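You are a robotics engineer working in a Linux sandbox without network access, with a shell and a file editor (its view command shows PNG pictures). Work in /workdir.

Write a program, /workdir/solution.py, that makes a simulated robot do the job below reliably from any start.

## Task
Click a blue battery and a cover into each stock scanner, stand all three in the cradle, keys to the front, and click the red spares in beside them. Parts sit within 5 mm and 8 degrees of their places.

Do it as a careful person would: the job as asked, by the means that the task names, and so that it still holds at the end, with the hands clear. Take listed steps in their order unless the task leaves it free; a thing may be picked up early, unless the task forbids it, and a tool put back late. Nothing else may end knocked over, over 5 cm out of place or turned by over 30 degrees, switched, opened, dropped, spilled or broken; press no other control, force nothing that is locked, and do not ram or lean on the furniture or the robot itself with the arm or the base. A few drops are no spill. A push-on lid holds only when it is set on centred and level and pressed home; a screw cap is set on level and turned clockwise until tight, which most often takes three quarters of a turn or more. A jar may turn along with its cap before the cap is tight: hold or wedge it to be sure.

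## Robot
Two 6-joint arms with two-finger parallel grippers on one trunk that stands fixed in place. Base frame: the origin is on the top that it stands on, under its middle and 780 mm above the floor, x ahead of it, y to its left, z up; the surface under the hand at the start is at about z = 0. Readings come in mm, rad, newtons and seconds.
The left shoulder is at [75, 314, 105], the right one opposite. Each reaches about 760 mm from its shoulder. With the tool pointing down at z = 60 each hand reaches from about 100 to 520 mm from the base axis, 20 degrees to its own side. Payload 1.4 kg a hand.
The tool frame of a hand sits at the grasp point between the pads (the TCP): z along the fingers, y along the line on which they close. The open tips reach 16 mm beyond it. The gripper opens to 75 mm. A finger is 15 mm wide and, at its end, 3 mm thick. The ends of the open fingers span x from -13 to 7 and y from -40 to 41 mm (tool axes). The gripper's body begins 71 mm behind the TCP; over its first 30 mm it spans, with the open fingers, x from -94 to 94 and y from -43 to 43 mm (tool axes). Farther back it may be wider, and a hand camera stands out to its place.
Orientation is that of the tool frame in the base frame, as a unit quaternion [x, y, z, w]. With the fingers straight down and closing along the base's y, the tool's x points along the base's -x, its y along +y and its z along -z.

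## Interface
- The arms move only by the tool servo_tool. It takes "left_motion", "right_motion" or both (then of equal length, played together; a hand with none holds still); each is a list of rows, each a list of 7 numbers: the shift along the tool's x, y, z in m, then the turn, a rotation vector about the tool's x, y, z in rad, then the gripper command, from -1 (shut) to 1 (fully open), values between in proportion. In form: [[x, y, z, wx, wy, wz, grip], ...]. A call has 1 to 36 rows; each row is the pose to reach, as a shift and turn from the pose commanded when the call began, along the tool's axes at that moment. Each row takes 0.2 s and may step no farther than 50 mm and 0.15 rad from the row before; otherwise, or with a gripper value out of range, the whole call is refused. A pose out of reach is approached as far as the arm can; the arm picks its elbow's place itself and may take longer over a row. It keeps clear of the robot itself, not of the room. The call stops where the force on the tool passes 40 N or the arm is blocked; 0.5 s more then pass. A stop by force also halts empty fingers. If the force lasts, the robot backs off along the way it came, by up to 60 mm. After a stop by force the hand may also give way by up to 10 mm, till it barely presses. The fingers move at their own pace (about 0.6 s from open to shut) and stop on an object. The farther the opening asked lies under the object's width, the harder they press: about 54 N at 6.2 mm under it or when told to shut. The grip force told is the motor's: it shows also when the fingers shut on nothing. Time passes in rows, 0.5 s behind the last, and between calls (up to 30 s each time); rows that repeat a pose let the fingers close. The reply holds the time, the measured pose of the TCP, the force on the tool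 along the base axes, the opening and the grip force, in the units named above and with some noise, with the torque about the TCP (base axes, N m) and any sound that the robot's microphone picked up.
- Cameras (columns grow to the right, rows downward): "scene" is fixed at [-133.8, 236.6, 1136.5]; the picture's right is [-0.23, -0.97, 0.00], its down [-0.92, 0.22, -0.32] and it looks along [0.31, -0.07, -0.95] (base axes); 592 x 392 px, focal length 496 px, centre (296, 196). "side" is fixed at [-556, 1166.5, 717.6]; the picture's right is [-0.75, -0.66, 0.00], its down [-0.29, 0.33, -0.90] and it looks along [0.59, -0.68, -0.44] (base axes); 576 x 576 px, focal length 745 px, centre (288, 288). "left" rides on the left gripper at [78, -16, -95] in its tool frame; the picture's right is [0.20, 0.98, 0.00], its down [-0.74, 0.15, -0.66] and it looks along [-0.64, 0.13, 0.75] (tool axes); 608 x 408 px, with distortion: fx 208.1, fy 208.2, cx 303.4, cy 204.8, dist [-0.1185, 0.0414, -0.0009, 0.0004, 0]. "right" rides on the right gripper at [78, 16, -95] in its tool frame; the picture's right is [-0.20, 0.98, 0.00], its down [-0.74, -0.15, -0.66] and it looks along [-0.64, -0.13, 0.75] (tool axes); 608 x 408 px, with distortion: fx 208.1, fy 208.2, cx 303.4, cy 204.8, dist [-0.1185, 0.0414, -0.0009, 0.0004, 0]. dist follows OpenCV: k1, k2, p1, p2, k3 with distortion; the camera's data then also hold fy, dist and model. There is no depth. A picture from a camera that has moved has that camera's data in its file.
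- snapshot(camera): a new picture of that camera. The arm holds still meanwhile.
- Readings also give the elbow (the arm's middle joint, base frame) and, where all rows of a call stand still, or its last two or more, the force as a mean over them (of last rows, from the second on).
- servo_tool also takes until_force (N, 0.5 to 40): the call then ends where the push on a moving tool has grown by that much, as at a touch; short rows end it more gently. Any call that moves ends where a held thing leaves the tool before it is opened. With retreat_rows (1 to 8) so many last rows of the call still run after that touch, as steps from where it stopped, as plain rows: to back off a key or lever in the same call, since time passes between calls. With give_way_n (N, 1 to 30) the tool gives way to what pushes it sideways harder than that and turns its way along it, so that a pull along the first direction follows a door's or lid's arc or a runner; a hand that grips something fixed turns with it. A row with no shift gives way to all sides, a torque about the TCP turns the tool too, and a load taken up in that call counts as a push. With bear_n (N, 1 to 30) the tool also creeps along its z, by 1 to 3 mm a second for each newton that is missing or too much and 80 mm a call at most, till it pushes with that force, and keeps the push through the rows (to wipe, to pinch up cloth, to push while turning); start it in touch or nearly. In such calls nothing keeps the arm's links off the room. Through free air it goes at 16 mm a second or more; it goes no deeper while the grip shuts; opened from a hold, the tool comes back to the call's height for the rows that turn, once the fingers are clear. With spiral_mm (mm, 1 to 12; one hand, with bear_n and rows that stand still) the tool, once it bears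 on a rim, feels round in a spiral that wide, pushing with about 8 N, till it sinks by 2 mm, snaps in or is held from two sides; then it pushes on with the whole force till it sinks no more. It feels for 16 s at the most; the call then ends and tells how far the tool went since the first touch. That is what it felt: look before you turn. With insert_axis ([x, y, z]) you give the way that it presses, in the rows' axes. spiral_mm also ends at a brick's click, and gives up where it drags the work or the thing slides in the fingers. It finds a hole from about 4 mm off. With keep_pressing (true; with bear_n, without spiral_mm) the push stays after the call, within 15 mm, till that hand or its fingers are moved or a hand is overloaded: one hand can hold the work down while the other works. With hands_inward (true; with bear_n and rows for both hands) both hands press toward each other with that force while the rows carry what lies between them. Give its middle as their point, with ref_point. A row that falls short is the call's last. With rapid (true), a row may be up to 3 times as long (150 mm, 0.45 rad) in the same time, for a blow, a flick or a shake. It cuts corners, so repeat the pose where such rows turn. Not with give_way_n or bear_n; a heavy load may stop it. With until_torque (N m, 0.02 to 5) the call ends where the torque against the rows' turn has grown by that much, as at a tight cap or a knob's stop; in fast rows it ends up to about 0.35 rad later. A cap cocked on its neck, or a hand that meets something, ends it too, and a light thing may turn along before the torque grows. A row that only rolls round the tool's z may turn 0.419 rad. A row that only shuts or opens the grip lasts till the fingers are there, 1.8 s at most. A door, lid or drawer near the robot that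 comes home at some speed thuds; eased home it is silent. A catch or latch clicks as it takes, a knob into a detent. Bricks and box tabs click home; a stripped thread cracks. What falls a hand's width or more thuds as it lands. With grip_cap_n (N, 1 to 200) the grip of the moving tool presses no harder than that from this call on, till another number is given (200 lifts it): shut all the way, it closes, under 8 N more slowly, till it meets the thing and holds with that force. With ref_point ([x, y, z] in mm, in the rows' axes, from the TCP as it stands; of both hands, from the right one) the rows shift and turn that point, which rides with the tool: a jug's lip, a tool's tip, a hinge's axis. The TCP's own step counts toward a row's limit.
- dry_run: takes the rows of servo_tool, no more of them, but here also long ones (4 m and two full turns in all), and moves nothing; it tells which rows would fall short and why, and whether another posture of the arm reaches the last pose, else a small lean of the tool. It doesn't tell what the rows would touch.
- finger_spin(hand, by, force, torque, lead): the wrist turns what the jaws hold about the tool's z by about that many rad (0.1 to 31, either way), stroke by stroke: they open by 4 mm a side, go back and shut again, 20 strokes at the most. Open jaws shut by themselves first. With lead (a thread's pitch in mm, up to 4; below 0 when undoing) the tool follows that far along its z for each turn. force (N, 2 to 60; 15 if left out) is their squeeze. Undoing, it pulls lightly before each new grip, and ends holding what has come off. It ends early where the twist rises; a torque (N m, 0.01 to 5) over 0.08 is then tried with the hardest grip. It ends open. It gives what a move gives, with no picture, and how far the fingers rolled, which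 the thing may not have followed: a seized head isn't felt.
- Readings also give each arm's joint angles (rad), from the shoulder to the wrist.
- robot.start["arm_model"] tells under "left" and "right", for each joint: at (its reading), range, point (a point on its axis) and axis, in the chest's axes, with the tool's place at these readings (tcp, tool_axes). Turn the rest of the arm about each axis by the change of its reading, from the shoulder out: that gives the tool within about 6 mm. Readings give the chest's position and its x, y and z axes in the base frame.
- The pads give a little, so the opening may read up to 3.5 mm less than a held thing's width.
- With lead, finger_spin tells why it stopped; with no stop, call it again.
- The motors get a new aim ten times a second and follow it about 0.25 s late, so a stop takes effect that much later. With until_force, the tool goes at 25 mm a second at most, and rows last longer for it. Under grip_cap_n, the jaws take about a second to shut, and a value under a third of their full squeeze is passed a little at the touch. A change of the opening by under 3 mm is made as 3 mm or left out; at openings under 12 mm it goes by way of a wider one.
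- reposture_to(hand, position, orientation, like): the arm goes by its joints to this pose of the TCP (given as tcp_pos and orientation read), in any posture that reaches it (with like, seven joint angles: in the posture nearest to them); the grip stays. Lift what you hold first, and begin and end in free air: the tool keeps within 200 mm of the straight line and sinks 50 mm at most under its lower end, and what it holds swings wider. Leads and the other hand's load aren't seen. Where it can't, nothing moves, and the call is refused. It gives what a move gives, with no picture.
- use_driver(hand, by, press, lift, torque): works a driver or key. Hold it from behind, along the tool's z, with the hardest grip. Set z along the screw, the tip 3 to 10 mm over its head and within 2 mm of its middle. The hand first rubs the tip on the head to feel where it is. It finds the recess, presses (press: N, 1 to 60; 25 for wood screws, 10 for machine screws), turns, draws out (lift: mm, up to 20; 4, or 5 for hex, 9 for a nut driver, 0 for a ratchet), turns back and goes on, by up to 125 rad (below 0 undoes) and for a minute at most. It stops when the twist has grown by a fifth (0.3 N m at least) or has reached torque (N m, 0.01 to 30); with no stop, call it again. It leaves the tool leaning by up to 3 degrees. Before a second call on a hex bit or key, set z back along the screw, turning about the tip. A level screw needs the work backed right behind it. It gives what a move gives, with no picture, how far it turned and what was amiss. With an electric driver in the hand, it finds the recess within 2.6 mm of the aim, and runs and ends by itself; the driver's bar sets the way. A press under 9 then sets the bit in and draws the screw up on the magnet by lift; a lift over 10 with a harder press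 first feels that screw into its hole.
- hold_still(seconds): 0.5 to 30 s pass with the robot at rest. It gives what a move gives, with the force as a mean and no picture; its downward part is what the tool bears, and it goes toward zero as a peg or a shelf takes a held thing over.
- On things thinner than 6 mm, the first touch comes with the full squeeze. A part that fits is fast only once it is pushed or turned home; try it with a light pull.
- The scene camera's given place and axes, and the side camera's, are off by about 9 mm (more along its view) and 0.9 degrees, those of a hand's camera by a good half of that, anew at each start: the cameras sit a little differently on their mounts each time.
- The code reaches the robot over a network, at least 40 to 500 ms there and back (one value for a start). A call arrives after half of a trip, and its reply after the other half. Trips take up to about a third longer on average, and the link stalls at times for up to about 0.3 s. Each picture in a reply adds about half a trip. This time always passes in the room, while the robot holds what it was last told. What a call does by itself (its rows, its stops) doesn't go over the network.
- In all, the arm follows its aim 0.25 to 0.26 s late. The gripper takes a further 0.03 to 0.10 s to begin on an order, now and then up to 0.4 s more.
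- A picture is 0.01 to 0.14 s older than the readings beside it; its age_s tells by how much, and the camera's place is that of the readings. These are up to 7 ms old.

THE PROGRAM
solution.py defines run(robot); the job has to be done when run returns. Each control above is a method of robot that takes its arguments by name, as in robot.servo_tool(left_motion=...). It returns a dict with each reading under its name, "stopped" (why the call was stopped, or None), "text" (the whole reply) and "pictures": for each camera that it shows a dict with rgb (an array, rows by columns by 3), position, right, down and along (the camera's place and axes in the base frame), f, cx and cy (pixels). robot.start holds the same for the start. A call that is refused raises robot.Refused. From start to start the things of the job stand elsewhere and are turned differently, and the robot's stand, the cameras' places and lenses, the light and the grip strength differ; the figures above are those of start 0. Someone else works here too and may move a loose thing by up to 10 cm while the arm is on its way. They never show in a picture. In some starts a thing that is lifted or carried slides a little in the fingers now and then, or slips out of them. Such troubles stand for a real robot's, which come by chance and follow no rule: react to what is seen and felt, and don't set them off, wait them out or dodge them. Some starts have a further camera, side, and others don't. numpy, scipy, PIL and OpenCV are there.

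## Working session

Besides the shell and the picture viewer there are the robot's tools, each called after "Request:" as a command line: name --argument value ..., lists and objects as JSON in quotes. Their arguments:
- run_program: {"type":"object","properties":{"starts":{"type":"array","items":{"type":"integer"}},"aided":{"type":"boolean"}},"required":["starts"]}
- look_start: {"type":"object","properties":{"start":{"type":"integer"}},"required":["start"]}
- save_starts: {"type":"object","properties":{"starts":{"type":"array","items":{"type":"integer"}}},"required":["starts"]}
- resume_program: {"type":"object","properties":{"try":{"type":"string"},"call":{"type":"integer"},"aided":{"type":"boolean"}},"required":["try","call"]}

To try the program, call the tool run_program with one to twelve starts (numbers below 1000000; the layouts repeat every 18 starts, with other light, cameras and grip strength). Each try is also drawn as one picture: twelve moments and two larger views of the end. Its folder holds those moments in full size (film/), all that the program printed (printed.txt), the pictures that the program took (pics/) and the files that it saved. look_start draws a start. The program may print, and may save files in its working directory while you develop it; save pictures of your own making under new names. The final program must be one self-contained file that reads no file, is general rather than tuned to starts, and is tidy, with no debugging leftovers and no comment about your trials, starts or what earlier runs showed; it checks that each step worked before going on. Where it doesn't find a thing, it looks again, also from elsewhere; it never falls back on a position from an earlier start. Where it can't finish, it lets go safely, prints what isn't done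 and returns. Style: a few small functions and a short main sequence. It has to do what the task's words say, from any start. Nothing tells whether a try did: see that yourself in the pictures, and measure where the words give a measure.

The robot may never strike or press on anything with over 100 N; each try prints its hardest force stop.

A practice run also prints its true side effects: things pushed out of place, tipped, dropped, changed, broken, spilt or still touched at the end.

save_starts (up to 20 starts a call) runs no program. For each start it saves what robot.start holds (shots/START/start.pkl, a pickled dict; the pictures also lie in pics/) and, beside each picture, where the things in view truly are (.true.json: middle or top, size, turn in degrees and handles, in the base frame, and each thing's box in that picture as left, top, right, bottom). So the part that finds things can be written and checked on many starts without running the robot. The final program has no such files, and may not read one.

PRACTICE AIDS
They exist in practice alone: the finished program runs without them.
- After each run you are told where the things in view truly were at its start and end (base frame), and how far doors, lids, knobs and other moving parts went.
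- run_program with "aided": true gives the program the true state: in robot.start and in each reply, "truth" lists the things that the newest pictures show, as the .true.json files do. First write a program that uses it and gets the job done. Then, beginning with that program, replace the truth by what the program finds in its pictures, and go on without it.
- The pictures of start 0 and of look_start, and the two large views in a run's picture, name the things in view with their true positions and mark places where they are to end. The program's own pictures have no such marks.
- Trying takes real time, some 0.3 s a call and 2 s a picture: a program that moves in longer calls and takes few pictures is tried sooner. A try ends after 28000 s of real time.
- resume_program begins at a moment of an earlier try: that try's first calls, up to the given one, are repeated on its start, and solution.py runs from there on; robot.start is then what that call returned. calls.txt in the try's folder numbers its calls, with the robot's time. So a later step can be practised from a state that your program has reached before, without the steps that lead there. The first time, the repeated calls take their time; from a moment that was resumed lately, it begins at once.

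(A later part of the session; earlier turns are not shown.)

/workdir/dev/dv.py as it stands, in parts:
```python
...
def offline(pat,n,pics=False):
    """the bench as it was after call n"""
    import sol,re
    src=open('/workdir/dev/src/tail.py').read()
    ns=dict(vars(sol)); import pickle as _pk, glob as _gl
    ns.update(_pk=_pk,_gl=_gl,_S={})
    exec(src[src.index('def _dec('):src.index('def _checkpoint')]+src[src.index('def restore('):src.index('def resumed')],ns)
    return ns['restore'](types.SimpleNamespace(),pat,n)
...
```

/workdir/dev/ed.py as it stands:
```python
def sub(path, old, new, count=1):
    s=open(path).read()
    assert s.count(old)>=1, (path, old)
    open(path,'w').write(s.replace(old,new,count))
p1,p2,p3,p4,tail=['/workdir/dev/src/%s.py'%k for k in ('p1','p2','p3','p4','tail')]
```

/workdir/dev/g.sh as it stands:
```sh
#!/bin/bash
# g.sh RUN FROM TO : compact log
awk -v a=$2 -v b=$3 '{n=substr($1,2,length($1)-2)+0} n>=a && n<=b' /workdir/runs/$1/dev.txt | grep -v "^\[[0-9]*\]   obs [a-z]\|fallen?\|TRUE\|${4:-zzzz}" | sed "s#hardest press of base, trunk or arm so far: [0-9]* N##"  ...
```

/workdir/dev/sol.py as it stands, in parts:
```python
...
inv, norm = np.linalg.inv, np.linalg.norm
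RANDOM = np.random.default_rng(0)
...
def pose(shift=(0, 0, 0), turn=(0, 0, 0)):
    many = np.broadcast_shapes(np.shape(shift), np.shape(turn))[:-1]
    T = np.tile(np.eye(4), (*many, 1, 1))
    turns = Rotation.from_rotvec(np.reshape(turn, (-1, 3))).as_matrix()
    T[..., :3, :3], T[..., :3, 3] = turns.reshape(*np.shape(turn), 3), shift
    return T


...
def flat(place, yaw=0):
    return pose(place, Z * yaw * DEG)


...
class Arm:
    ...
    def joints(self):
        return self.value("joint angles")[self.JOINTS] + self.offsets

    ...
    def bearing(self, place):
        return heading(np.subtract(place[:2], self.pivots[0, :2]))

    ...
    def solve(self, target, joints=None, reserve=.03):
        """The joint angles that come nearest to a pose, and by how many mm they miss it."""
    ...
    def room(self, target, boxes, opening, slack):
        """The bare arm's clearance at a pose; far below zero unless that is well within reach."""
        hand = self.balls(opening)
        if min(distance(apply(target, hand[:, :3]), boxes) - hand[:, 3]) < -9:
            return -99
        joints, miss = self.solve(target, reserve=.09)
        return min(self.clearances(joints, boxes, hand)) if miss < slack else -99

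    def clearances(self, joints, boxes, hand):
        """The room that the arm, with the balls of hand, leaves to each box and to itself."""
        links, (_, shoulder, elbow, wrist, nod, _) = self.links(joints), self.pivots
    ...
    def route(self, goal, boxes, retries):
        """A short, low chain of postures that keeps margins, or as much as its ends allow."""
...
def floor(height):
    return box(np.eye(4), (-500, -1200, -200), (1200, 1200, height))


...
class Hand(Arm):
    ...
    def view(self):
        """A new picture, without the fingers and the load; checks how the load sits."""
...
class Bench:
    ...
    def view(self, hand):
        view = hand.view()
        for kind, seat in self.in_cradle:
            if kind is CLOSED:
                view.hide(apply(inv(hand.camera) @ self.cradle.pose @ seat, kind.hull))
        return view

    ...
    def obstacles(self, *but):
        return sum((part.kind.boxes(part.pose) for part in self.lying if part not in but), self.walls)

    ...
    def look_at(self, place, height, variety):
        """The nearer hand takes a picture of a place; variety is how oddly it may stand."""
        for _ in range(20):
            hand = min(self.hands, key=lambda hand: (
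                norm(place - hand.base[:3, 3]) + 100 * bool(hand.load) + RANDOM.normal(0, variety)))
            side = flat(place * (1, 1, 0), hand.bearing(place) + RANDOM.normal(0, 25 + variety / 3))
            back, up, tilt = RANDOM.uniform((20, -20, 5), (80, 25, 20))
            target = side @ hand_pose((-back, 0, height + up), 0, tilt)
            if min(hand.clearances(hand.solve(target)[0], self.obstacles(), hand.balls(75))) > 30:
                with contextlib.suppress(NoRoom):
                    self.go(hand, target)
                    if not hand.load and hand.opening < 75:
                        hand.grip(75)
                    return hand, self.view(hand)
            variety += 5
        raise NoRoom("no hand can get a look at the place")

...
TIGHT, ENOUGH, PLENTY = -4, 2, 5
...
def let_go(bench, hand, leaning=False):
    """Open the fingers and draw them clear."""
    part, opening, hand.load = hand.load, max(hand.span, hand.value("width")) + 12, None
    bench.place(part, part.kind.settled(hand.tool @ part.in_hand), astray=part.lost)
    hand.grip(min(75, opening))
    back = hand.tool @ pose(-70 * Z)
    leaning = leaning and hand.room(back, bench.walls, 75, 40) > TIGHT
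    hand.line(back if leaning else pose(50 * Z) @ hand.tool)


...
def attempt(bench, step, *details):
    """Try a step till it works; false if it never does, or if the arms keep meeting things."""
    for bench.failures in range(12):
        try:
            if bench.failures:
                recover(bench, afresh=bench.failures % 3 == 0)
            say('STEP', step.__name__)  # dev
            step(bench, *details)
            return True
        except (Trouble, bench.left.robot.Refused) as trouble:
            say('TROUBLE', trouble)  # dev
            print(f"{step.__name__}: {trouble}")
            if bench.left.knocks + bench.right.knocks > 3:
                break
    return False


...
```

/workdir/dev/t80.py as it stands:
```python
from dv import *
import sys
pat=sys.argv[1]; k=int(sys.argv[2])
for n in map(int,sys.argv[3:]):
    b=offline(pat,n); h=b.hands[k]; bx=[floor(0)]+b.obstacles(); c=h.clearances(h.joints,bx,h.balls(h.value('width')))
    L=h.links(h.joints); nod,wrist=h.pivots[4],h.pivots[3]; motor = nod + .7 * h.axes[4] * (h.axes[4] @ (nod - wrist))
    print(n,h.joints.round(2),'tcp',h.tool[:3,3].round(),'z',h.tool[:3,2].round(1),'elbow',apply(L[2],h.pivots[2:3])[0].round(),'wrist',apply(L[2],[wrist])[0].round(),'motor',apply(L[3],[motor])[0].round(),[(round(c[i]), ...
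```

```bash
cd /workdir/dev; cat src/p2.py
```

```text
# ---------------------------------------------------------------- what the parts look like

# Weights of red, green and blue. Those of a hue add up to zero.
LIGHT, YELLOW, BLUE, RED, WHITE, NOT_YELLOW = np.array(
    [(2, 2, 2), (3, 3, -6), (-3, -3, 6), (6, -3, -3), (0, 6, 0), (-3, -3, 5.9)]) / 6
WALL = 4.2
EDGE = np.dtype([("point", float, 3), ("along", float, 3), ("face", float, 3), ("side", float, 3),
                 ("colour", float, 3), ("outline", bool), ("radius", float), ("room", float)])


def edge(a, b, count, face, side, colour, outline=False, radius=0, room=99):
    """Points from a to b where the colour falls off toward side; room is the way to its like."""
    a, b = np.array(a, float), np.array(b, float)
    return [(a + (b - a) * (k + .5) / count, unit(b - a), face, side, colour, outline, radius, room)
            for k in range(count)]


def patch(middle, size, counts, colour, room, face=Z):
    """The borders of a rectangle on a level face."""
    found = []
    for (along, across), count, sign in (
            (*pair, sign) for pair in zip(((X, Y), (Y, X)), counts) for sign in (-1, 1)):
        centre = middle + sign * across * (across[:2] @ size) / 2
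        half = along * max((along[:2] @ size) / 2 - 1.5, .4)
        found += edge(centre - half, centre + half, count, face, sign * across, colour, room=room)
    return found


def block(middle, size, counts, colour, radius=0, room=99):
    """The edges of a block, each of which counts where it lies on the block's outline."""
    half, found = np.array(size) / 2 - radius, []
    for (along, a, b), count in zip(((X, Y, Z), (Y, Z, X), (Z, X, Y)), counts):
        for face, side in itertools.product((a, -a), (b, -b)):
            centre, reach = middle + (face + side) * half, along * (along @ half - 2)
            found += edge(centre - reach, centre + reach, count, face, side, colour,
                          True, radius, room)
    return found


def well(floor):
    """The low black wall round a battery's seat."""
    found = []
    for sign in (-1, 1):
        for place, size, counts in ((19 * Y, (57.3, 2.8, WALL), (14, 0, 0)),
                                    (30.05 * X, (2.8, 35.2, WALL), (0, 9, 0))):
            found += block(floor + sign * place + WALL / 2 * Z, size, counts, -LIGHT, room=3)
    return found


def battery_edges(seat, height, sides, ends, label=WHITE):
    body = seat + height / 2 * Z, (55, 33.3, height)
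    return (patch(seat + height * Z, (44.35, 26.3), (12, 8), label, 3)
            + block(*body, (12, 0, 0), sides) + block(*body, (0, 8, 2), ends))


def filled_well(floor, height, *colours):
    return (battery_edges(floor + WALL * Z, height - WALL, *colours)
            + block(floor + WALL / 2 * Z, (62.9, 40.8, WALL), (12, 8, 0), -LIGHT, room=3))


def cover_edges(seat, way):
    """A cover's stripes lie a little off its middle, toward one end or the other."""
    top = seat + (way / 2, 0, 18)
    stripes = [patch(top + 4.02 * k * X, (1.9, 28.2), (0, 3), LIGHT, 1.6) for k in range(-3, 4)]
    ends = [patch(top + 4.02 * k * X, (1.9, 28.2), (1, 0), LIGHT, 4) for k in range(-3, 4)]
    return (sum(stripes + ends, patch(top, (26, 28.2), (0, 7), LIGHT, 2.5))
            + block(seat + 9 * Z, (68.9, 47.4, 18), (14, 10, 2), -LIGHT))


def cradle_edges(*spares):
    """spares are the numbers of the bays that are filled."""
    found = []
    for rim in POCKETS:
        found += patch(rim, (33.9, 68), (7, 12), LIGHT, 3) + patch(rim, (27.2, 61.3), (7, 12), -LIGHT, 3)
    for k, bay in enumerate(BAYS):
        contacts = [patch(bay + y * Y, (8, 3), (2, 1), YELLOW, 2) for y in (-5, 0, 5)]
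        found += filled_well(bay, 19, RED, RED) if k in spares else sum(contacts, well(bay))
    return found


def transformed(edges, T):
    edges = edges.copy()
    edges["point"] = apply(T, edges["point"])
    for key in ("along", "face", "side"):
        edges[key] = (edges[key] @ T[:3, :3].T).round(9)
    return edges


class Kind:
    """A sort of part: its body, the hump on that (foot and size) and its sets of edges."""

    def __init__(self, name, size, *looks, hump=None, carries=None):
        self.name, self.size, self.is_scanner = name, np.array(size, float), "scanner" in name
        self.looks, self.carries = [np.array(edges, EDGE) for edges in looks], carries
        blocks = [(0 * Z, self.size), (0 * Z, self.size * (1 / 3, 1, 1))] + [hump] * bool(hump)
        spans = [foot + np.multiply(size, ((-.5, -.5, 0), (.5, .5, 1))) for foot, size in blocks]
        self.hull = np.vstack([corners(*span) for span in spans])
        self.solids = [box(np.eye(4), *span) for span in spans[::2]]

    def boxes(self, T):
        return [(T @ middle, half) for middle, half in self.solids]

    def middle(self, T):
        return apply(T, [self.size * Z / 2])[0]

    def settled(self, T):
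        """The pose that it sinks to on the bare bench."""
        rest = rest_of(T)
        turn = T[:2, :3] @ rest[:2, :3].T
        level = flat(0 * Z, heading((np.trace(turn), turn[1, 0] - turn[0, 1]))) @ rest
        ground = apply(level, self.hull)[:, 2].min()
        return pose((*(self.middle(T) - self.middle(level))[:2], 6 - ground)) @ level

    def leaning(self, axis, lean):
        """Its pose when raised from lying flat: on an edge, or turned over in its place."""
        pivot = np.cross(axis, Z) * self.size / 2 if lean < 90 else self.size * Z / 2
        T = pose(pivot, axis * lean * DEG) @ pose(-pivot)
        return pose(-apply(T, self.hull)[:, 2].min() * Z) @ T

    def alike(self, T):
        """The poses in which it looks and fits as it does at T."""
        return [T] if self.is_scanner or self is CRADLE else [T, T @ flat(0 * Z, 180)]

    def flat_guesses(self, middle, radius, count=20000):
        """Many poses in which it may lie flat round middle."""
        count, turn = (3000, .35) if self is CRADLE else (count, np.pi)
        places = (middle + RANDOM.uniform(-radius, radius, (count, 3))) * (1, 1, 0) + 6 * Z
        return pose(places, Z * RANDOM.uniform(-turn, turn, (count, 1)))

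    def fallen_guesses(self, middle, radius, likely, count=29000):
        """Many poses in which it may lie round middle after a fall, and some near a likely one."""
        leans = RANDOM.normal(size=(count, 3)) * (1, 1, 0) * RANDOM.uniform(0, 25 * DEG, (count, 1))
        turns = pose(turn=leans) @ RANDOM.choice(RESTS, count, p=(.4, .2, .15, .15, .05, .05))
        points = apply(turns, self.hull)
        turns[:, :3, 3] = (Z * RANDOM.exponential(8, (count, 1)) - 2 * Z
                           - points.min(1) - np.ptp(points, axis=1) * (.5, .5, 0))
        steps = RANDOM.normal(size=(2, count // 10, 3)) * RANDOM.uniform(.1, 1, (count // 10, 1))
        return np.vstack([self.flat_guesses(middle, radius, count) @ turns,
                          pose(steps[0] * (40, 40, 15)) @ likely @ pose(turn=steps[1] * 12 * DEG)])


SEAT = np.array([-11.7, 0, 20.5])
BAYS = [np.array([0, y, 12.2]) for y in (-151, -89)]
POCKETS = [np.array([.5, y, 44]) for y in (134.8, 59.6, -15.5)]
BODY = (block(10.25 * Z, (149.55, 53.5, 20.5), (30, 12, 2), YELLOW, 4)
        + patch(-15.75 * X, (104.7, 44.8), (16, 10), NOT_YELLOW, 4, -Z)
        + patch(-15.3 * X, (11, 27.4), (3, 8), RED, 4, -Z))

BATTERY = Kind("blue battery", (56, 34, 14), battery_edges(0 * Z, 14, BLUE, NOT_YELLOW))
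SPARE = Kind("red spare", (56, 34, 19), battery_edges(0 * Z, 19, RED, RED))
COVER = Kind("cover", (70, 48, 18), *(cover_edges(0 * Z, way) for way in (1, -1)))
EMPTY = Kind("empty scanner", (150, 54, 20.5), BODY + well(SEAT), hump=(SEAT, (63, 41, WALL)))
LOADED = Kind("scanner with battery", EMPTY.size,
              BODY + filled_well(SEAT, 14, Z, Z, (1, 0, -.4)),
              hump=(SEAT, (63, 41, 14)), carries=BATTERY)
CLOSED = Kind("scanner with cover", EMPTY.size, *(BODY + cover_edges(SEAT, way) for way in (1, -1)),
              hump=(SEAT, COVER.size), carries=COVER)
CRADLE = Kind("cradle", (100, 364, 16), cradle_edges(), cradle_edges(0), cradle_edges(1),
              hump=(POCKETS[1] * (1, 1, 0), (36, 220, 44)))

RESTS = [pose(turn=turn * 90 * DEG) for turn in (0 * X, 2 * X, X, -X, Y, -Y)]


def rest_of(T):
    """The turn that lays a part on the side which is the lowest at T."""
    return max(RESTS, key=lambda rest: rest[2] @ (*T[2, :3], 0))


def finger_edges(width):
    found, facing = [], np.array([.6, 0, -.8])
    for s in (-1, 1):
        for a, b, count, side in (((-17.5, 0, 5), (-44.9, 0, -35), 14, (-.3, -s, .3)),
                                  ((5, 3, 8), (5.9, 5.6, -10), 6, s * Y),
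                                  ((5.9, 8.2, -18), (5.9, 18.1, -42), 10, s * Y),
                                  ((5, .5, 14), (5, 1.5, 14), 2, X + Z)):
            ends = (np.array([a, b]) + Y * width / 2) * (1, s, 1)
            found += edge(*ends, count, facing, side, -LIGHT)
    return np.array(found, EDGE)


def gripper_solids(width):
    """Corner points of convex pieces that make up the fingers and the gripper's body."""
    sections = [(16, -13, 7, 3), (-15, -32, 7, 8), (-38, -48, 7, 18), (-60, -88, 7, 30)]
    rings = [corners((back, 0, z), (front, thick, z)) + Y * width / 2
             for z, back, front, thick in sections]
    fingers = [np.vstack(pair) * (1, s, 1) for s in (-1, 1) for pair in zip(rings, rings[1:])]
    return fingers + [corners((-95, -70, -100), (7, 70, -58))]


# ---------------------------------------------------------------- pictures

Sight = collections.namedtuple("Sight", "share pose covariance support")


def best_of(sights):
    return max(sights, key=lambda sight: sight.share)


class View:
    """A picture of a hand camera. Poses here are in the camera's frame."""

    def __init__(self, picture):
        self.lens = {key: picture[key] for key in ("f", "fy", "cx", "cy", "dist")}
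        self.image = cv2.GaussianBlur(np.float32(picture["rgb"]), (5, 5), .6)
        self.hidden = np.zeros(self.image.shape[:2], np.float32)

    def project(self, points):
        x, y = np.moveaxis(points[..., :2] / np.maximum(points[..., 2:], 1), -1, 0)
        k1, k2, p1, p2, k3 = self.lens["dist"]
        r = np.minimum(x * x + y * y, 25)
        bulge = 1 + r * (k1 + r * (k2 + r * k3))
        u = x * bulge + 2 * p1 * x * y + p2 * (r + 2 * x * x)
        v = y * bulge + 2 * p2 * x * y + p1 * (r + 2 * y * y)
        return np.stack([self.lens["f"] * u + self.lens["cx"],
                         self.lens["fy"] * v + self.lens["cy"]], -1)

    def hide(self, points):
        """Leave out the pixels that a convex solid covers."""
        outline = cv2.convexHull(np.int32(np.clip(self.project(points), -2000, 2000)))
        cv2.fillConvexPoly(self.hidden, outline, 1)
        cv2.polylines(self.hidden, [outline], True, 1, 5)

    def sample(self, pixels):
        """Colours at a grid of pixels, and whether each can be seen."""
        pixels = np.float32(np.clip(pixels, -9, 2000))
        hidden = cv2.remap(self.hidden, pixels, None, cv2.INTER_LINEAR, borderValue=1)
        return cv2.remap(self.image, pixels, None, cv2.INTER_CUBIC), hidden < .1

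    def blackness(self, poses):
        """For each pose of a cover, which share of its inside is black in the picture."""
        colours, seen = self.sample(self.project(apply(poses, .7 * COVER.hull + 2.7 * Z)))
        black = seen & (colours.max(-1) < 80) & (colours @ YELLOW < 3)
        return black.sum(-1) / np.maximum(seen.sum(-1), 10)

    def lay_out(self, edges, T):
        """The edges that face the camera: their pixels, normals, scales and pose derivatives."""
        if inv(T)[2, 3] < SEAT[2] / 2:  # from its key side, a scanner hides what is on its back
            edges = edges[edges["point"][:, 2] < SEAT[2] - 1]
        points, along, face, side = (transformed(edges, T)[key] for key in EDGE.names[:4])
        front, flank = (face * points).sum(1) < 0, (side * points).sum(1) < 0
        out = unit(np.cross(along, points))
        out *= np.sign((out * (side + face * edges["outline"][:, None])).sum(1))[:, None]
        points += out * edges["radius"][:, None]
        pixels = self.project(points)
        slopes = np.stack([self.project(points + .01 * e) - pixels for e in (X, Y, Z)], -1) * 100
        normal = unit(np.einsum("nij,nj->ni", slopes, along))[:, ::-1] * (1, -1)
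        slope = np.einsum("ni,nij->nj", normal, slopes)
        sign = np.sign((slope * out).sum(1))[:, None]
        normal, slope = normal * sign, slope * sign
        scale = np.where(edges["outline"], (slope * out).sum(1), np.abs((slope * side).sum(1)))
        seen = (np.where(edges["outline"], front != flank, front) & (points[:, 2] > 20)
                & (edges["room"] * scale > 1.4) & self.sample(pixels[None])[1][0])
        change = np.c_[slope, np.cross(points, slope)] @ adjoint(T)
        return edges[seen], pixels[seen], normal[seen], scale[seen], change[seen]

    def contrast(self, edges, pixels, normal, offsets):
        """How sharply each edge's colour falls at the offsets along its normal, and how bright."""
        def across(shift):
            line = pixels[:, None] + normal[:, None] * (offsets + shift)[:, None]
            samples = [self.sample(line + k * normal[:, None, ::-1] * (1, -1)) for k in (-1, 0, 1)]
            colours = np.mean([colour for colour, _ in samples], 0)
            level = np.einsum("nsc,nc->ns", colours, edges["colour"])
            level[(level < 0) & (edges["colour"] == BLUE).all(1)[:, None]] = 0
            return level, colours.mean(2), samples[1][1]
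        inner, outer = np.array(across(-.5)), np.array(across(.5))
        return (inner[0] - outer[0]) * inner[2] * outer[2], (inner[1] + outer[1]) / 2 + 15

    def snap(self, edges, T, spread, reach):
        """The best of many poses drawn round T, judged by the edges within reach pixels."""
        edges, pixels, normal, _, change = self.lay_out(edges, T)
        if len(edges) < 12:
            return T
        fall, light = self.contrast(edges, pixels, normal, np.arange(-reach, reach + .1, .5))
        strength, best = np.tanh(np.maximum(fall / light - .015, 0) / .06), np.zeros(6)
        for blur, share in ((reach / 3, 1), (reach / 6, .4), (reach / 12, .15)):
            blurred = gaussian_filter1d(maximum_filter1d(strength, int(blur) | 1), blur / 2 + .5)
            steps = np.vstack([best, best + RANDOM.normal(size=(2500, 6)) * spread * share])
            cells = np.clip(np.rint(2 * (steps @ change.T + reach)), 0, 4 * reach).astype(int)
            best = steps[(blurred[np.arange(len(edges)), cells].mean(1)
                          - .01 * ((steps / spread) ** 2).sum(1)).argmax()]
        return moved(T, best)

    def refine(self, edges, T, prior, spread):
        """Fit a pose to the nearest edges, and tell which share of them match."""
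        covariance = np.diag(spread ** 2)
        for reach in (3, 3, 2, 2, 1.5, 1.5):
            seen, pixels, normal, scale, change = self.lay_out(edges, T)
            if len(seen) < 20:
                return Sight(0, T, covariance, 0)
            offsets = np.arange(-reach - .25, reach + .3, .25)
            fall, light = self.contrast(seen, pixels, normal, offsets)
            near = np.abs(offsets) <= np.minimum(reach, seen["room"] * scale)[:, None]
            rows, peak = np.arange(len(seen)), np.where(near, fall, -999).argmax(1)
            a, b, c = (fall[rows, peak + k] for k in (-1, 0, 1))
            sharp = (b > .022 * light[rows, peak]) & (b >= a) & (b >= c)
            miss = offsets[peak] + (a - c) / np.minimum(a - 2 * b + c, -1e-6) / 8
            pull, step = motion(inv(T) @ prior) / spread ** 2, np.zeros(6)
            for _ in range(3):
                weight = sharp / (1 + ((miss - change @ step) * 4 / reach) ** 2) / .5 ** 2
                covariance = inv(change.T @ (weight[:, None] * change) + np.diag(spread ** -2))
                step = covariance @ (change.T @ (weight * miss) + pull)
            T = moved(T, step)
        match, crosswise = sharp & (np.abs(miss - change @ step) < .8), np.abs(seen["along"][:, 1]) > .9
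        share = min(match[which].sum() / max(which.sum(), least)
                    for which, least in ((crosswise, 4), (~crosswise, 20)))
        return Sight(share, T, covariance, match.sum() - (~match).sum())

    def fit(self, edges, T, spread):
        """Find a part's pose near T; spread tells how far off T may be, in mm and degrees."""
        spread = np.multiply(spread, (1, 1, 1, DEG, DEG, DEG))
        fits = [self.refine(edges, T, T, spread)]
        for reach in (14, 30):
            if fits[-1].share < .85:
                near = self.snap(edges, self.snap(edges, T, spread, reach), spread / 3, 8)
                fits.append(self.refine(edges, near, T, spread))
        return best_of(fits)

    def find(self, kind, T, spread):
        return best_of(self.fit(edges, T, spread) for edges in kind.looks)

    def edge_maps(self, colours):
        """For each colour and each of 16 ways in the picture, how sharply it falls off that way."""
        image, maps = cv2.GaussianBlur(self.image, (5, 5), .8), []
        ways = np.float32([flat(0 * Z, k * 22.5)[:2, 0] for k in range(16)])
        for colour in np.float32(colours):
            level, light = image @ colour, image.mean(2) + 15
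            fall = -np.stack(np.gradient(level)[::-1], -1)
            strength = np.tanh(np.maximum(norm(fall, axis=-1) / light - .01, 0) / .05)
            if colour.sum() == 0:
                strength *= cv2.dilate(np.uint8(level > .15 * light), np.ones((5, 5)))
            maps += [strength * np.maximum(unit(fall) @ way, 0) ** 4 * (self.hidden == 0)
                     for way in ways]
        return maps

    def agreement(self, edges, layers, poses, maps):
        """For each of many poses, by how much the edges found outweigh the edges missing."""
        eye = inv(poses)[:, None, :3, 3]
        rays = edges["point"] - eye
        front, flank = (np.einsum("nmi,mi->nm", rays, edges[key]) < 0 for key in ("face", "side"))
        seen = np.where(edges["outline"], front != flank, front)
        seen &= (eye[..., 2] > SEAT[2] / 2) | (edges["point"][:, 2] < SEAT[2] - 1)
        n, m = np.nonzero(seen)
        out, turns = unit(np.cross(edges["along"][m], rays[n, m])), poses[n, :3, :3]
        outward = edges["side"] + edges["face"] * edges["outline"][:, None]
        out *= np.sign((out * outward[m]).sum(1))[:, None]
        points = np.einsum("nij,nj->ni", turns, rays[n, m] + out * edges["radius"][m, None])
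        way = np.rint(heading(np.einsum("nij,nj->in", turns, out)) / 22.5).astype(int) % 16
        u, v = np.clip(np.rint(self.project(points)), 0, np.array(maps.shape[:0:-1]) - 1).astype(int).T
        return np.bincount(n, maps[16 * layers[m] + way, v, u], len(poses))

    def candidates(self, kind, poses, spread, count):
        """Breed the likeliest poses of a kind from many guesses, by steps of about spread."""
        edges = kind.looks[0][kind.looks[0]["room"] > 2]
        edges = edges[::max(2, len(edges) // 120)]
        colours, layers = np.unique(edges["colour"], axis=0, return_inverse=True)
        sharp, blind = self.edge_maps(colours), np.pad(self.hidden[1:-1, 1:-1], 1, constant_values=1)
        for reach in (9, 7, 5, 5, 3, 3, 1):
            maps = np.array([np.where(blind, -.1, cv2.blur(cv2.dilate(one, np.ones((reach, reach))),
                                                           (reach, reach)) - .35) for one in sharp])
            scores = np.concatenate([self.agreement(edges, layers, poses[k:k + 2000], maps)
                                     for k in range(0, len(poses), 2000)])
            best = distinct(kind, poses[np.argsort(-scores)[:5000]], 15 * reach)
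            steps = RANDOM.normal(size=(len(best), 400 // reach, 6)) * spread * reach / 9
            steps[:, 0] = 0
            poses = (best[:, None] @ pose(steps[..., :3], steps[..., 3:] * DEG)).reshape(-1, 4, 4)
        return best[:count]


def distinct(kind, poses, count):
    """The first so many poses, without those that are much like an earlier one."""
    marks = np.array([apply(T, kind.hull[[0, 3, 5]]).reshape(-1, 9) for T in kind.alike(poses)])
    kept, left = [], np.arange(len(poses))
    while len(left) and len(kept) < count:
        kept.append(left[0])
        apart = norm(marks[:, left] - marks[0, left[0]], axis=-1).min(0)
        left = left[apart > 1.2 * min(kind.size[1], 54)]
    return poses[kept]
```

```bash
cd /workdir/dev; export PYTHONPATH=.:$PYTHONPATH; timeout 200 python3 t80.py 031_start62 1 571 572 574 575 576 577 578 579 580; grep -h "^\[57[89]\]\|^\[580\]" /workdir/runs/031_start62/dev.txt | cut -c1-520; grep -n "42\.\|STOP\|stopped" /workdir/runs/031_start62/dev.txt | grep -v "obs\|fallen" | cut -c1-200 | grep -i "stop" | head; cat t49.py
```

```text
571 [0.67 0.15 2.19 0.78 0.39 0.97] tcp [156. -11. 135.] z [-0.6  0.7 -0.4] elbow [ 106. -264.  366.] wrist [ 277. -130.  239.] motor [331. -87. 166.] [(65, [350.0, 0.0, -100.0]), (100, [-25.0, 0.0, 450.0]), (111, [399.0, -154.0, 14.0])]
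572 [0.53 0.32 2.13 0.9  0.18 1.35] tcp [219.  -9. 147.] z [-0.5  0.8 -0.2] elbow [ 149. -248.  356.] wrist [ 324. -146.  205.] motor [ 368. -121.  119.] [(51, [399.0, -154.0, 14.0]), (67, [350.0, 0.0, -100.0]), (88, [321.0, -236.0, 13.0])]
574 [0.51 0.44 2.07 1.13 0.17 1.1 ] tcp [219. -17. 135.] z [-0.5  0.8 -0.2] elbow [ 176. -236.  344.] wrist [ 344. -143.  181.] motor [ 364. -131.   84.] [(15, [399.0, -154.0, 14.0]), (38, [350.0, 0.0, -100.0]), (62, [321.0, -236.0, 13.0])]
575 [0.5  0.43 2.07 1.11 0.17 1.14] tcp [222. -16. 136.] z [-0.5  0.8 -0.2] elbow [ 174. -237.  345.] wrist [ 344. -144.  184.] motor [ 367. -131.   88.] [(19, [399.0, -154.0, 14.0]), (42, [350.0, 0.0, -100.0]), (65, [321.0, -236.0, 13.0])]
576 [0.5  0.43 2.07 1.11 0.17 1.13] tcp [222. -16. 135.] z [-0.5  0.8 -0.2] elbow [ 175. -237.  345.] wrist [ 345. -144.  183.] motor [ 367. -132.   86.] [(17, [399.0, -154.0, 14.0]), (40, [350.0, 0.0, -100.0]), (64, [321.0, -236.0, 13.0])]
577 [0.51 0.54 2.13 0.92 0.15 1.16] tcp [223. -15.  95.] z [-0.5  0.8 -0.1] elbow [ 196. -225.  332.] wrist [ 341. -145.  141.] motor [ 366. -131.   46.] [(-22, [399.0, -154.0, 14.0]), (0, [350.0, 0.0, -100.0]), (26, [204.0, 15.0, 16.0])]
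578 [0.51 0.56 2.1  0.96 0.15 1.11] tcp [224. -15.  95.] z [-0.5  0.8 -0.1] elbow [ 200. -223.  329.] wrist [ 345. -142.  140.] motor [ 368. -130.   43.] [(-24, [399.0, -154.0, 14.0]), (-3, [350.0, 0.0, -100.0]), (29, [204.0, 15.0, 16.0])]
579 [0.45 0.59 1.99 1.17 0.19 0.8 ] tcp [238. -25. 105.] z [-0.5  0.8 -0.2] elbow [ 211. -226.  324.] wrist [ 374. -147.  149.] motor [ 385. -142.   49.] [(-20, [399.0, -154.0, 14.0]), (3, [350.0, 0.0, -100.0]), (40, [204.0, 15.0, 16.0])]
580 [ 0.01 -0.1   1.8   1.32  1.58  0.01] tcp [ 290. -300.  151.] z [ 0.1 -0.  -1. ] elbow [  54. -300.  368.] wrist [ 305. -297.  395.] motor [ 380. -296.  330.] [(54, [274.0, -465.0, 41.0]), (62, np.int64(1)), (113, [321.0, -236.0, 13.0])]
[578]     right t=1179 {} p [231.7, -18.1, 96.4] F [0.3, 0.0, 0.9] w 65.6 | the right forearm leant on something, up to 6 N
[579]     right t=1180 {} p [246.0, -28.1, 107.8] F [-0.3, 1.2, 2.4] w 65.6 | right hand out of reach, approached as far as the arm can: row 4 (row 4: joint 4 at its end (1 is at the shoulder); short by 16.0 mm and 0.017 rad) / the right forearm leant on something, up to 45 N / hardest press of base, trunk or arm so far: 44 N / stopped in row 4 (right hand): the arm was blocked (forearm on something outside); the commanded pose is now the measured one
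[580]     right t=1188 {} p [274.9, -303.5, 152.8] F [0.0, 0.1, 0.1] w 65.6 | the right forearm leant on something, up to 12 N / hardest press of base, trunk or arm so far: 44 N
62:[32]     left t=102 {'until_force': 8} p [213.4, -8.2, 25.3] F [-0.2, 1.1, -0.5] w 53.8 | stopped in row 3 (left hand): TOUCH
76:[56]     left t=146 {'until_force': 8} p [211.8, -8.3, 26.5] F [-0.5, 0.5, -1.2] w 53.8 | stopped in row 3 (left hand): TOUCH
86:[70]     left t=175 {'until_force': 5} p [400.6, 538.4, 45.8] F [-0.4, 0.3, 0.3] w 0.0 | stopped in row 2 (left hand): TOUCH
101:[94]     left t=221 {'until_force': 8} p [289.1, -9.1, 26.1] F [-1.3, 1.0, -0.7] w 53.8 | stopped in row 3 (left hand): TOUCH
111:[110]     left t=252 {'until_force': 5} p [399.2, 629.4, 48.9] F [-0.5, -1.3, 0.0] w 0.0 | stopped in row 2 (left hand): TOUCH
126:[139]     left t=309 {'until_force': 8} p [133.8, -8.9, 19.7] F [-0.1, 0.2, -0.2] w 53.8 | stopped in row 4 (left hand): TOUCH
153:[175]     right t=366 {'until_force': 6} p [147.8, -12.6, 47.9] F [-0.1, -0.3, 0.0] w 33.0 | stopped in row 2 (right hand): TOUCH
180:[221]     right t=431 {'until_force': 6} p [298.2, -9.3, 55.8] F [-0.4, -0.6, -0.2] w 33.0 | stopped in row 2 (right hand): TOUCH
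207:[253]     right t=480 {'until_force': 6} p [224.4, -10.3, 54.4] F [-0.3, -0.8, -0.8] w 33.0 | heard: snap / stopped in row 2 (right hand): TOUCH
232:[285]     right t=528 {'until_force': 6} p [148.6, -13.4, 45.4] F [-0.2, -0.3, -0.6] w 46.7 | stopped in row 1 (right hand): TOUCH
# planning after drops in random rests
from t47 import *
import re
rng=np.random.default_rng(int(sys.argv[1])); pat='024_start0'
CASES={'E':(0,EMPTY,(130,-40),(330,560)),'B':(3,BATTERY,(120,-240),(320,40)),'C':(6,COVER,(130,-240),(450,40)),'K':(9,CLOSED,(110,-100),(300,420)),'S':(12,SPARE,(150,-240),(380,150))}
for key in sys.argv[2]:
  k,kind,lo,hi=CASES[key]
  for r in map(int,sys.argv[3]):
    b=rebuilt(pat,first(pat,'STEP lay_out')); log=[]; stub(b,log)
    for s in STEPS[:k]: s[0](b,*s[1:])
    part=min(b.all(kind),key=lambda p:p.pose[0,3])
    for _ in range(999):
        R=flat(0*Z,rng.uniform(-180,180))@RESTS[r]; pts=apply(R,kind.hull)
        R[:3,3]=np.r_[rng.uniform(lo,hi),6]-pts.min(0)-np.ptp(pts,axis=0)*(.5,.5,0)
        if space(b,part,R)>1: break
    part.pose=R; part.astray=True; log.clear(); t=time.time()
    for _ in range(2):
        try: STEPS[k][0](b,*STEPS[k][1:]); break
        except Trouble as e: log.append('TROUBLE %s'%e); break
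    print(key,r,kind.middle(R).round(),round(heading(R[:3,0])),'%.0fs'%(time.time()-t),'; '.join(log),flush=True)
```

```bash
cd /workdir/dev; export PYTHONPATH=.:$PYTHONPATH; cat > e.py <<'EOF'
from ed import *
sub(p1, '''        joints, miss = self.solve(target, reserve=.09)
        return min(self.clearances(joints, boxes, hand)) if miss < slack else -99
''', '''        joints, miss = self.solve(target, reserve=.09)
        if miss > slack or np.sin(joints[4]) < .3:  # a wrist bent square swings about freely
            return -99
        return min(self.clearances(joints, boxes, hand))
''')
sub(p3, '''        for _ in range(20):
            hand = min(self.hands, key=lambda hand: (
                norm(place - hand.base[:3, 3]) + 100 * bool(hand.load) + RANDOM.normal(0, variety)))
            side = flat(place * (1, 1, 0), hand.bearing(place) + RANDOM.normal(0, 25 + variety / 3))
            back, up, tilt = RANDOM.uniform((20, -20, 5), (80, 25, 20))
''', '''        for wider in range(0, 120, 3):
            odd = variety + wider
            hand = min(self.hands, key=lambda hand: (
                norm(place - hand.base[:3, 3]) + 100 * bool(hand.load) + RANDOM.normal(0, odd)))
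            side = flat(place * (1, 1, 0), hand.bearing(place) + RANDOM.normal(0, 25 + odd / 3))
            back, up, tilt = RANDOM.uniform((20, -20, 5), (80 + wider, 25, 20 + wider / 8))
''')
sub(p3, '''                    return hand, self.view(hand)
            variety += 5
''', '''                    return hand, self.view(hand)
''')
sub(p4, '''    back = hand.tool @ pose(-70 * Z)
    leaning = leaning and hand.room(back, bench.walls, 75, 40) > TIGHT
''', '''    back = pose(20 * Z) @ hand.tool @ pose(-70 * Z)
    leaning = leaning and hand.room(back, [floor(0)] + bench.obstacles(part), 75, 10) > TIGHT
''')
sub(p4, "afresh=bench.failures % 3 == 0", "afresh=bench.failures % 2 == 0")
EOF
python3 e.py; python3 - <<'EOF'
from dv import *
b=offline('031_start62',545)
print(b.left.limits)
import types
for seed in range(6):
    b=offline('031_start62',545)
    for h in b.hands: h.travel=lambda t,bx,h=h:(h.route(h.solve(t)[0],bx,0),print(h.side,t[:3,3].round(),t[:3,2].round(2)))
    b.view=lambda h:None
    for h in b.hands: h.grip=lambda o:None
    t=time.time()
    try: b.look_at(np.array([121,107,113.]),185,0)
    except Trouble as e: print(e)
    print('%.1fs'%(time.time()-t))
EOF
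```

```text
[[-2.58  3.02]
 [-1.54  2.06]
 [ 0.03  3.05]
 [-1.54  1.54]
 [ 0.03  3.11]
 [-2.06  2.06]]
left [ 60. 179. 207.] [ 0.27 -0.32 -0.91]
0.7s
left [162. 200. 174.] [-0.18 -0.41 -0.89]
0.6s
left [190. 228. 204.] [-0.16 -0.28 -0.95]
0.6s
left [199. 224. 172.] [-0.11 -0.16 -0.98]
0.6s
left [210. 205. 165.] [-0.08 -0.09 -0.99]
0.5s
left [237. 139. 209.] [-0.38 -0.11 -0.92]
0.4s
```

```bash
cd /workdir/dev; cat t47.py; W=170 ./g.sh 031_start62 0 9999 | grep -n "TROUBLE\|DROP\|STEP" | cut -c1-110 | uniq -c -f2 | tail -32; grep -h "TROUBLE" /workdir/runs/031_*/dev.txt /workdir/runs/028_start4[2-689]/dev.txt /workdir/runs/028_start5*/dev.txt | sed 's/^\[[0-9]*\] //' | sort | uniq -c | sort -rn
```

```text
# the whole job with stubs: planning only
from t44 import *
def stub(b,log):
    t=time.time()
    def take(bench,hand,part,grasp,opening):
        r=room_at(hand,bench.obstacles(part),part.kind,part.pose,grasp,opening)
        hand.load=part; hand.as_gripped=part.in_hand=inv(grasp); part.astray=False
        log.append('%s%s %s x%d y%d t%d r%.0f'%(hand.side[0],part.kind.name[0]+part.kind.name[-1],part.pose[:2,3].astype(int).tolist(),grasp[0,3],round(heading(-grasp[:3,0])),round(np.arccos(-grasp[2,2])/DEG),r)); return True
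    def put(bench,hand,places):
        part,place=hand.load,roomiest(bench,hand,places)
        if place is None: return False
        log.append('put%s up%s'%(xyzw(place).astype(int).tolist(),place[2,:3].round(1).tolist()) if place[2,2]<.9 or abs(xyzw(place)[3]+90)>9 else 'put'); hand.load=None; part.in_hand=None
        half=np.ptp(part.kind.hull,axis=0); u=place[2,:3]/half; k=np.abs(u).argmax(); up=np.eye(3)[k]*np.sign(u[k])
        R=pose(turn=Rotation.align_vectors([Z],[place[:3,:3]@up])[0].as_rotvec())@place; R[:3,3]=0
        pts=apply(R,part.kind.hull); R[:3,3]=part.kind.middle(place)*(1,1,0)+6*Z-pts.min(0)-np.ptp(pts,axis=0)*(.5,.5,0)
        part.pose=place if place[2,2]>.9 else R; return True
    def approach(bench,hand,part,*a): part.pose=pose(last[0][3])@part.pose; log.append('%s %s %s'%(hand.side[0],last[0][2],last[0][3].round())); return False
    def click_in(bench,hand,host,seat):
        part=hand.load; hosts=[host] if host.kind is CRADLE else bench.all(host.kind)
        log.append('seat'+str([round(max(room_at(hand,bench.obstacles(),part.kind,g,inv(part.in_hand),hand.span+11) for g in part.kind.alike(h.pose@seat))) for h in hosts]))
        if roomiest(bench,hand,part.kind.alike(host.pose@seat)) is None: return False
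        hand.load=None; part.share=0; return True
    def hand_over(bench,scanner):
        sol.pick(bench,bench.right,scanner,[bench.frame@HAND_OVER],(15,30)); bench.right.load=None; bench.left.load=scanner
    def let_go(bench,hand): hand.load=None
    sol.take,sol.put,sol.approach,sol.click_in,sol.hand_over,sol.let_go=take,put,approach,click_in,hand_over,let_go
    sol.lower=lambda *a:0
    sol.say=lambda *a:last.__setitem__(0,a)
    sol.print=lambda *a:0
    for h in b.hands: h.grip=lambda *a:0; h.view=lambda:types.SimpleNamespace(find=lambda *a:Sight(1,np.eye(4),0,0))
STEPS=([(sol.lay_out,k) for k in (3,2,1)]+[(sol.fit,BATTERY,EMPTY,LOADED)]*3+[(sol.fit,COVER,LOADED,CLOSED)]*3+[(sol.stand,p) for p in POCKETS]+[(sol.add_spare,)]*2)
if __name__=='__main__':
  for d in sorted(glob.glob('/workdir/runs/'+sys.argv[1])):
    pat=d.split('/')[-1]; b=rebuilt(pat,first(pat,'STEP lay_out')); log=[]; stub(b,log); t=time.time()
    for s in STEPS:
        try: s[0](b,*s[1:])
        except Trouble as e: log.append('TROUBLE %s'%e); break
    print(pat,'%.0fs'%(time.time()-t),'; '.join(x for x in log if x!='put' and not (' t0 r5' in x and ' x0 ' in x) and not re.fullmatch(r'seat\[[5, ]*\]',x)) if (re:=__import__('re')) else '')
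      6 91:[142] STEP fit
      3 249:[429] STEP stand
      1 306:[538] TROUBLE the scanner with cover is not in the fingers
      1 307:[538] DROP right scanner with cover [228.4  24.1 138.4]
      1 308:[540] STEP stand
      1 311:[545] TROUBLE no hand can get a look at the place
      1 312:[545] STEP stand
      1 313:[545] TROUBLE no hand can get a look at the place
      1 314:[545] STEP stand
      1 315:[545] TROUBLE no hand can get a look at the place
      1 316:[545] STEP stand
      1 317:[545] TROUBLE no hand can get a look at the place
      1 318:[545] STEP stand
      1 319:[545] TROUBLE no hand can get a look at the place
      1 320:[545] STEP stand
      1 321:[545] TROUBLE no hand can get a look at the place
      1 322:[545] STEP stand
      1 323:[545] TROUBLE no hand can get a look at the place
      1 324:[545] STEP stand
      1 325:[545] TROUBLE no hand can get a look at the place
      1 326:[545] STEP stand
      1 370:[638] STEP add_spare
      1 378:[654] TROUBLE the red spare is not in the fingers
      1 379:[654] DROP right red spare [308.    8.2 118.2]
      2 381:[656] STEP add_spare
      1 439:[754] TROUBLE the red spare does not click
      1 440:[755] STEP add_spare
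      1 460:[783] TROUBLE the red spare does not click
      1 461:[783] STEP add_spare
      1 478:[808] TROUBLE the red spare does not click
      1 483:[817] STEP add_spare
      1 508:[861] STEP clear_away
      8 TROUBLE no hand can get a look at the place
      5 TROUBLE the scanner with cover is not in the fingers
      5 TROUBLE the red spare is not in the fingers
      4 TROUBLE the red spare does not click
      4 TROUBLE the blue battery is not in the fingers
      2 TROUBLE the empty scanner is not in the fingers
      1 TROUBLE the scanner does not go into its pocket
      1 TROUBLE the cover does not click
      1 TROUBLE the blue battery is not where it was
      1 TROUBLE the blue battery does not click
```

```bash
cd /workdir/dev; export PYTHONPATH=.:$PYTHONPATH OMP_NUM_THREADS=1; nproc; (timeout 560 python3 t49.py 1 KE 123 > /tmp/a.txt 2>&1 &) ; timeout 560 python3 t49.py 2 BCS 123 > /tmp/b.txt 2>&1; sleep 5; cut -c1-260 /tmp/a.txt /tmp/b.txt
```

```text
1
K 1 [141. 404.  34.] -80 11s lsr [140, 404] x45 y0 t160 r5; put[244, -167, 73, 150] up[0.9, 0.0, 0.5]; rsr [252, -172] x15 y180 t0 r5
B 1 [ 131. -163.   13.] -112 15s rby [131, -163] x0 y-90 t180 r5; put[210, -147, 21, -149] up[0.0, 0.0, -1.0]; rby [210, -147] x0 y-180 t140 r5; put[125, -148, 35, -179] up[1.0, 0.0, 0.0]; rby [125, -148] x13 y0 t90 r5; put[380, -3, 27, -59] up[0.7, 0.0, 0.7];
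B 2 [ 254. -122.   23.] -24 2s rby [256, -115] x0 y90 t70 r5; put[382, -5, 19, -149] up[0.0, 0.7, 0.7]; rby [379, -1] x0 y90 t0 r5; seat[5, 5, 5]
B 3 [ 157. -143.   23.] -39 4s rby [153, -148] x0 y24 t90 r5; put[387, -5, 19, -29] up[0.0, -0.7, 0.7]; rby [389, -1] x0 y90 t40 r5; put[384, -10, 7, -59] up[0.0, 0.0, 1.0]; rby [384, -10] x0 y0 t0 r5; seat[5, 5, 5]
C 1 [415. -23.  15.] 4 11s r pushes [-60.  -4.   0.]; rcr [355, -27] x0 y0 t160 r5; put[210, -147, 25, 120] up[0.0, 0.0, -1.0]; rcr [210, -147] x0 y0 t140 r5; put[123, -148, 42, 0] up[-1.0, 0.0, 0.0]; rcr [123, -148] x-20 y0 t90 r5; put[395, -10, 32, 0] up[-0.
C 2 [ 426. -108.   30.] -65 1s rcr [433, -104] x0 y90 t35 r4; put[203, -147, 24, -89] up[0.0, 0.7, 0.7]; rcr [197, -147] x0 y180 t0 r5; seat[5, 5, 5]
C 3 [ 164. -211.   30.] 70 1s rcr [172, -213] x0 y24 t90 r5; put[391, -6, 24, -59] up[0.0, -0.7, 0.7]; rcr [396, -3] x0 y0 t0 r5; seat[5, 5, 5]
S 1 [298. -81.  16.] 126 4s rre [298, -81] x0 y0 t140 r5; put[209, -20, 35, -89] up[1.0, 0.0, 0.0]; lre [209, -20] x0 y0 t45 r5; put[209, -10, 7, -149] up[0.0, 0.0, 1.0]; rre [209, -10] x0 y180 t0 r5; seat[5]
S 2 [355.  -1.  23.] -22 1s rre [358, 8] x0 y90 t70 r5; put[204, -10, 19, -89] up[0.0, 0.7, 0.7]; rre [198, -10] x0 y180 t0 r5; seat[5]
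S 3 [265.  30.  23.] 119 2s rre [272, 34] x0 y-90 t70 r5; put[214, -10, 19, -89] up[0.0, -0.7, 0.7]; rre [221, -10] x0 y180 t0 r5; seat[5]
```

```bash
sleep 60; cut -c1-300 /tmp/a.txt; cd /workdir/dev; export PYTHONPATH=.:$PYTHONPATH OMP_NUM_THREADS=1; timeout 480 python3 t49.py 3 K 11112233 | cut -c1-260
```

```text
K 1 [141. 404.  34.] -80 11s lsr [140, 404] x45 y0 t160 r5; put[244, -167, 73, 150] up[0.9, 0.0, 0.5]; rsr [252, -172] x15 y180 t0 r5
K 2 [141. 317.  33.] 103 66s rsr [130, 314] x45 y55 t90 r5; put[203, -160, 31, -29] up[0.0, 0.9, 0.5]; rsr [203, -159] x45 y0 t90 r5; put[210, -162, 31, 0] up[0.0, 0.9, 0.5]; rsr [210, -152] x45 y0 t90 r5; put[210, -162, 31, 0] up[0.0, 0.9, 0.5]; rsr [210, -152] x45 y0 t90 r5; put[210, -162, 31, 0] 
K 3 [139. 156.  33.] 167 64s rsr [140, 166] x45 y-20 t90 r5; put[117, -11, 31, 90] up[0.0, -0.9, 0.5]; rsr [127, -11] x45 y0 t90 r5; put[117, -11, 31, 90] up[0.0, -0.9, 0.5]; rsr [127, -11] x45 y0 t90 r5; put[117, -11, 31, 90] up[0.0, -0.9, 0.5]; rsr [127, -11] x45 y0 t90 r5; put[117, -11, 31, 90] u
K 1 [122.  11.  34.] 89 19s rsr [122, 10] x0 y0 t125 r3; put[250, -147, 73, 0] up[-0.9, 0.0, 0.5]; rsr [259, -147] x0 y0 t0 r5; put[210, -147, 7, -29] up[0.0, 0.0, 1.0]; rsr [210, -147] x15 y180 t0 r5
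K 1 [119.  27.  34.] 54 27s lsr [119, 27] x0 y-180 t160 r5; put[197, 582, 82, -179] up[1.0, 0.0, 0.0]; lsr [188, 582] x61 y0 t110 r5; put[132, -33, 60, 90] up[0.7, 0.0, 0.7]; rsr [132, -40] x0 y0 t0 r5; put[210, -147, 7, -29] up[0.0, 0.0, 1.0]; rsr [210, -147]
K 1 [110.  37.  34.] -110 18s lsr [110, 36] x0 y0 t125 r3; put[250, -147, 73, 0] up[-0.9, 0.0, 0.5]; rsr [259, -147] x0 y0 t0 r5; put[210, -147, 7, -29] up[0.0, 0.0, 1.0]; rsr [210, -147] x15 y180 t0 r5
K 1 [131. 274.  34.] -122 10s rsr [130, 274] x0 y180 t125 r3; put[250, -147, 73, -179] up[0.9, 0.0, 0.5]; rsr [259, -147] x15 y180 t0 r5
K 2 [184. 108.  33.] -40 64s rsr [190, 115] x45 y140 t90 r5; put[117, -11, 31, -89] up[0.0, 0.9, 0.5]; rsr [127, -11] x45 y180 t90 r5; put[117, -11, 31, -89] up[0.0, 0.9, 0.5]; rsr [127, -11] x45 y180 t90 r5; put[117, -11, 31, -89] up[0.0, 0.9, 0.5]; rsr [127,
K 2 [122.  22.  33.] -63 63s rsr [131, 26] x45 y180 t90 r5; put[117, -11, 31, -89] up[0.0, 0.9, 0.5]; rsr [127, -11] x45 y180 t90 r5; put[117, -11, 31, -89] up[0.0, 0.9, 0.5]; rsr [127, -11] x45 y180 t90 r5; put[117, -11, 31, -89] up[0.0, 0.9, 0.5]; rsr [127, 
K 3 [144. 176.  33.] -127 64s lsr [136, 182] x45 y0 t90 r5; put[210, -162, 31, -179] up[0.0, -0.9, 0.5]; rsr [210, -152] x45 y-180 t90 r5; put[217, -135, 31, -29] up[0.0, -0.9, 0.5]; rsr [216, -137] x45 y0 t90 r5; put[117, -11, 31, 90] up[0.0, -0.9, 0.5]; rsr 
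K 3 [201. -98.  33.] -133 64s rsr [193, -90] x45 y-180 t90 r5; put[217, -135, 31, -29] up[0.0, -0.9, 0.5]; rsr [216, -137] x45 y0 t90 r5; put[117, -11, 31, 90] up[0.0, -0.9, 0.5]; rsr [127, -11] x45 y0 t90 r5; put[117, -11, 31, 90] up[0.0, -0.9, 0.5]; rsr [127
```

```bash
cd /workdir/dev; export PYTHONPATH=.:$PYTHONPATH OMP_NUM_THREADS=1; cp src/p1.py /tmp/p1.py; sed -i 's/np.sin(joints\[4\]) < .3/np.sin(joints[4]) < -9/' src/p1.py; timeout 480 python3 t49.py 3 K 2233 | cut -c1-260; cp /tmp/p1.py src/p1.py
```

```text
K 2 [128. 126.  33.] 30 62s rsr [122, 134] x45 y20 t90 r5; put[203, -160, 31, -29] up[0.0, 0.9, 0.5]; rsr [203, -159] x45 y0 t90 r5; put[210, -162, 31, 0] up[0.0, 0.9, 0.5]; rsr [210, -152] x45 y0 t90 r5; put[210, -162, 31, 0] up[0.0, 0.9, 0.5]; rsr [210, -152
K 2 [142. 401.  33.] 126 60s lsr [133, 395] x45 y0 t90 r5; put[117, -11, 31, -89] up[0.0, 0.9, 0.5]; rsr [127, -11] x45 y180 t90 r5; put[117, -11, 31, -89] up[0.0, 0.9, 0.5]; rsr [127, -11] x45 y180 t90 r5; put[117, -11, 31, -89] up[0.0, 0.9, 0.5]; rsr [127, -
K 3 [126.   1.  33.] -47 61s rsr [118, -6] x45 y-180 t90 r5; put[217, -135, 31, -29] up[0.0, -0.9, 0.5]; rsr [216, -137] x45 y0 t90 r5; put[117, -11, 31, 90] up[0.0, -0.9, 0.5]; rsr [127, -11] x45 y0 t90 r5; put[117, -11, 31, 90] up[0.0, -0.9, 0.5]; rsr [127, 
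K 3 [182. 207.  33.] 65 59s rsr [191, 202] x45 y-40 t90 r5; put[117, -11, 31, 90] up[0.0, -0.9, 0.5]; rsr [127, -11] x45 y0 t90 r5; put[117, -11, 31, 90] up[0.0, -0.9, 0.5]; rsr [127, -11] x45 y0 t90 r5; put[117, -11, 31, 90] up[0.0, -0.9, 0.5]; rsr [127, -11]
```

```bash
cd /workdir/dev; diff src/p1.py /tmp/p1.py && echo same; diff -r src src_c10 | head -70
```

```text
same
diff -r src/p1.py src_c10/p1.py
232,234c232
<         if miss > slack or np.sin(joints[4]) < .3:  # a wrist bent square swings about freely
<             return -99
<         return min(self.clearances(joints, boxes, hand))
---
>         return min(self.clearances(joints, boxes, hand)) if miss < slack else -99
diff -r src/p3.py src_c10/p3.py
318,319c318
<         for wider in range(0, 120, 3):
<             odd = variety + wider
---
>         for _ in range(20):
321,323c320,322
<                 norm(place - hand.base[:3, 3]) + 100 * bool(hand.load) + RANDOM.normal(0, odd)))
<             side = flat(place * (1, 1, 0), hand.bearing(place) + RANDOM.normal(0, 25 + odd / 3))
<             back, up, tilt = RANDOM.uniform((20, -20, 5), (80 + wider, 25, 20 + wider / 8))
---
>                 norm(place - hand.base[:3, 3]) + 100 * bool(hand.load) + RANDOM.normal(0, variety)))
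>             side = flat(place * (1, 1, 0), hand.bearing(place) + RANDOM.normal(0, 25 + variety / 3))
>             back, up, tilt = RANDOM.uniform((20, -20, 5), (80, 25, 20))
330a330
>             variety += 5
diff -r src/p4.py src_c10/p4.py
136,137c136,137
<     back = pose(20 * Z) @ hand.tool @ pose(-70 * Z)
<     leaning = leaning and hand.room(back, [floor(0)] + bench.obstacles(part), 75, 10) > TIGHT
---
>     back = hand.tool @ pose(-70 * Z)
>     leaning = leaning and hand.room(back, bench.walls, 75, 40) > TIGHT
485c485
<                 recover(bench, afresh=bench.failures % 2 == 0)
---
>                 recover(bench, afresh=bench.failures % 3 == 0)
```

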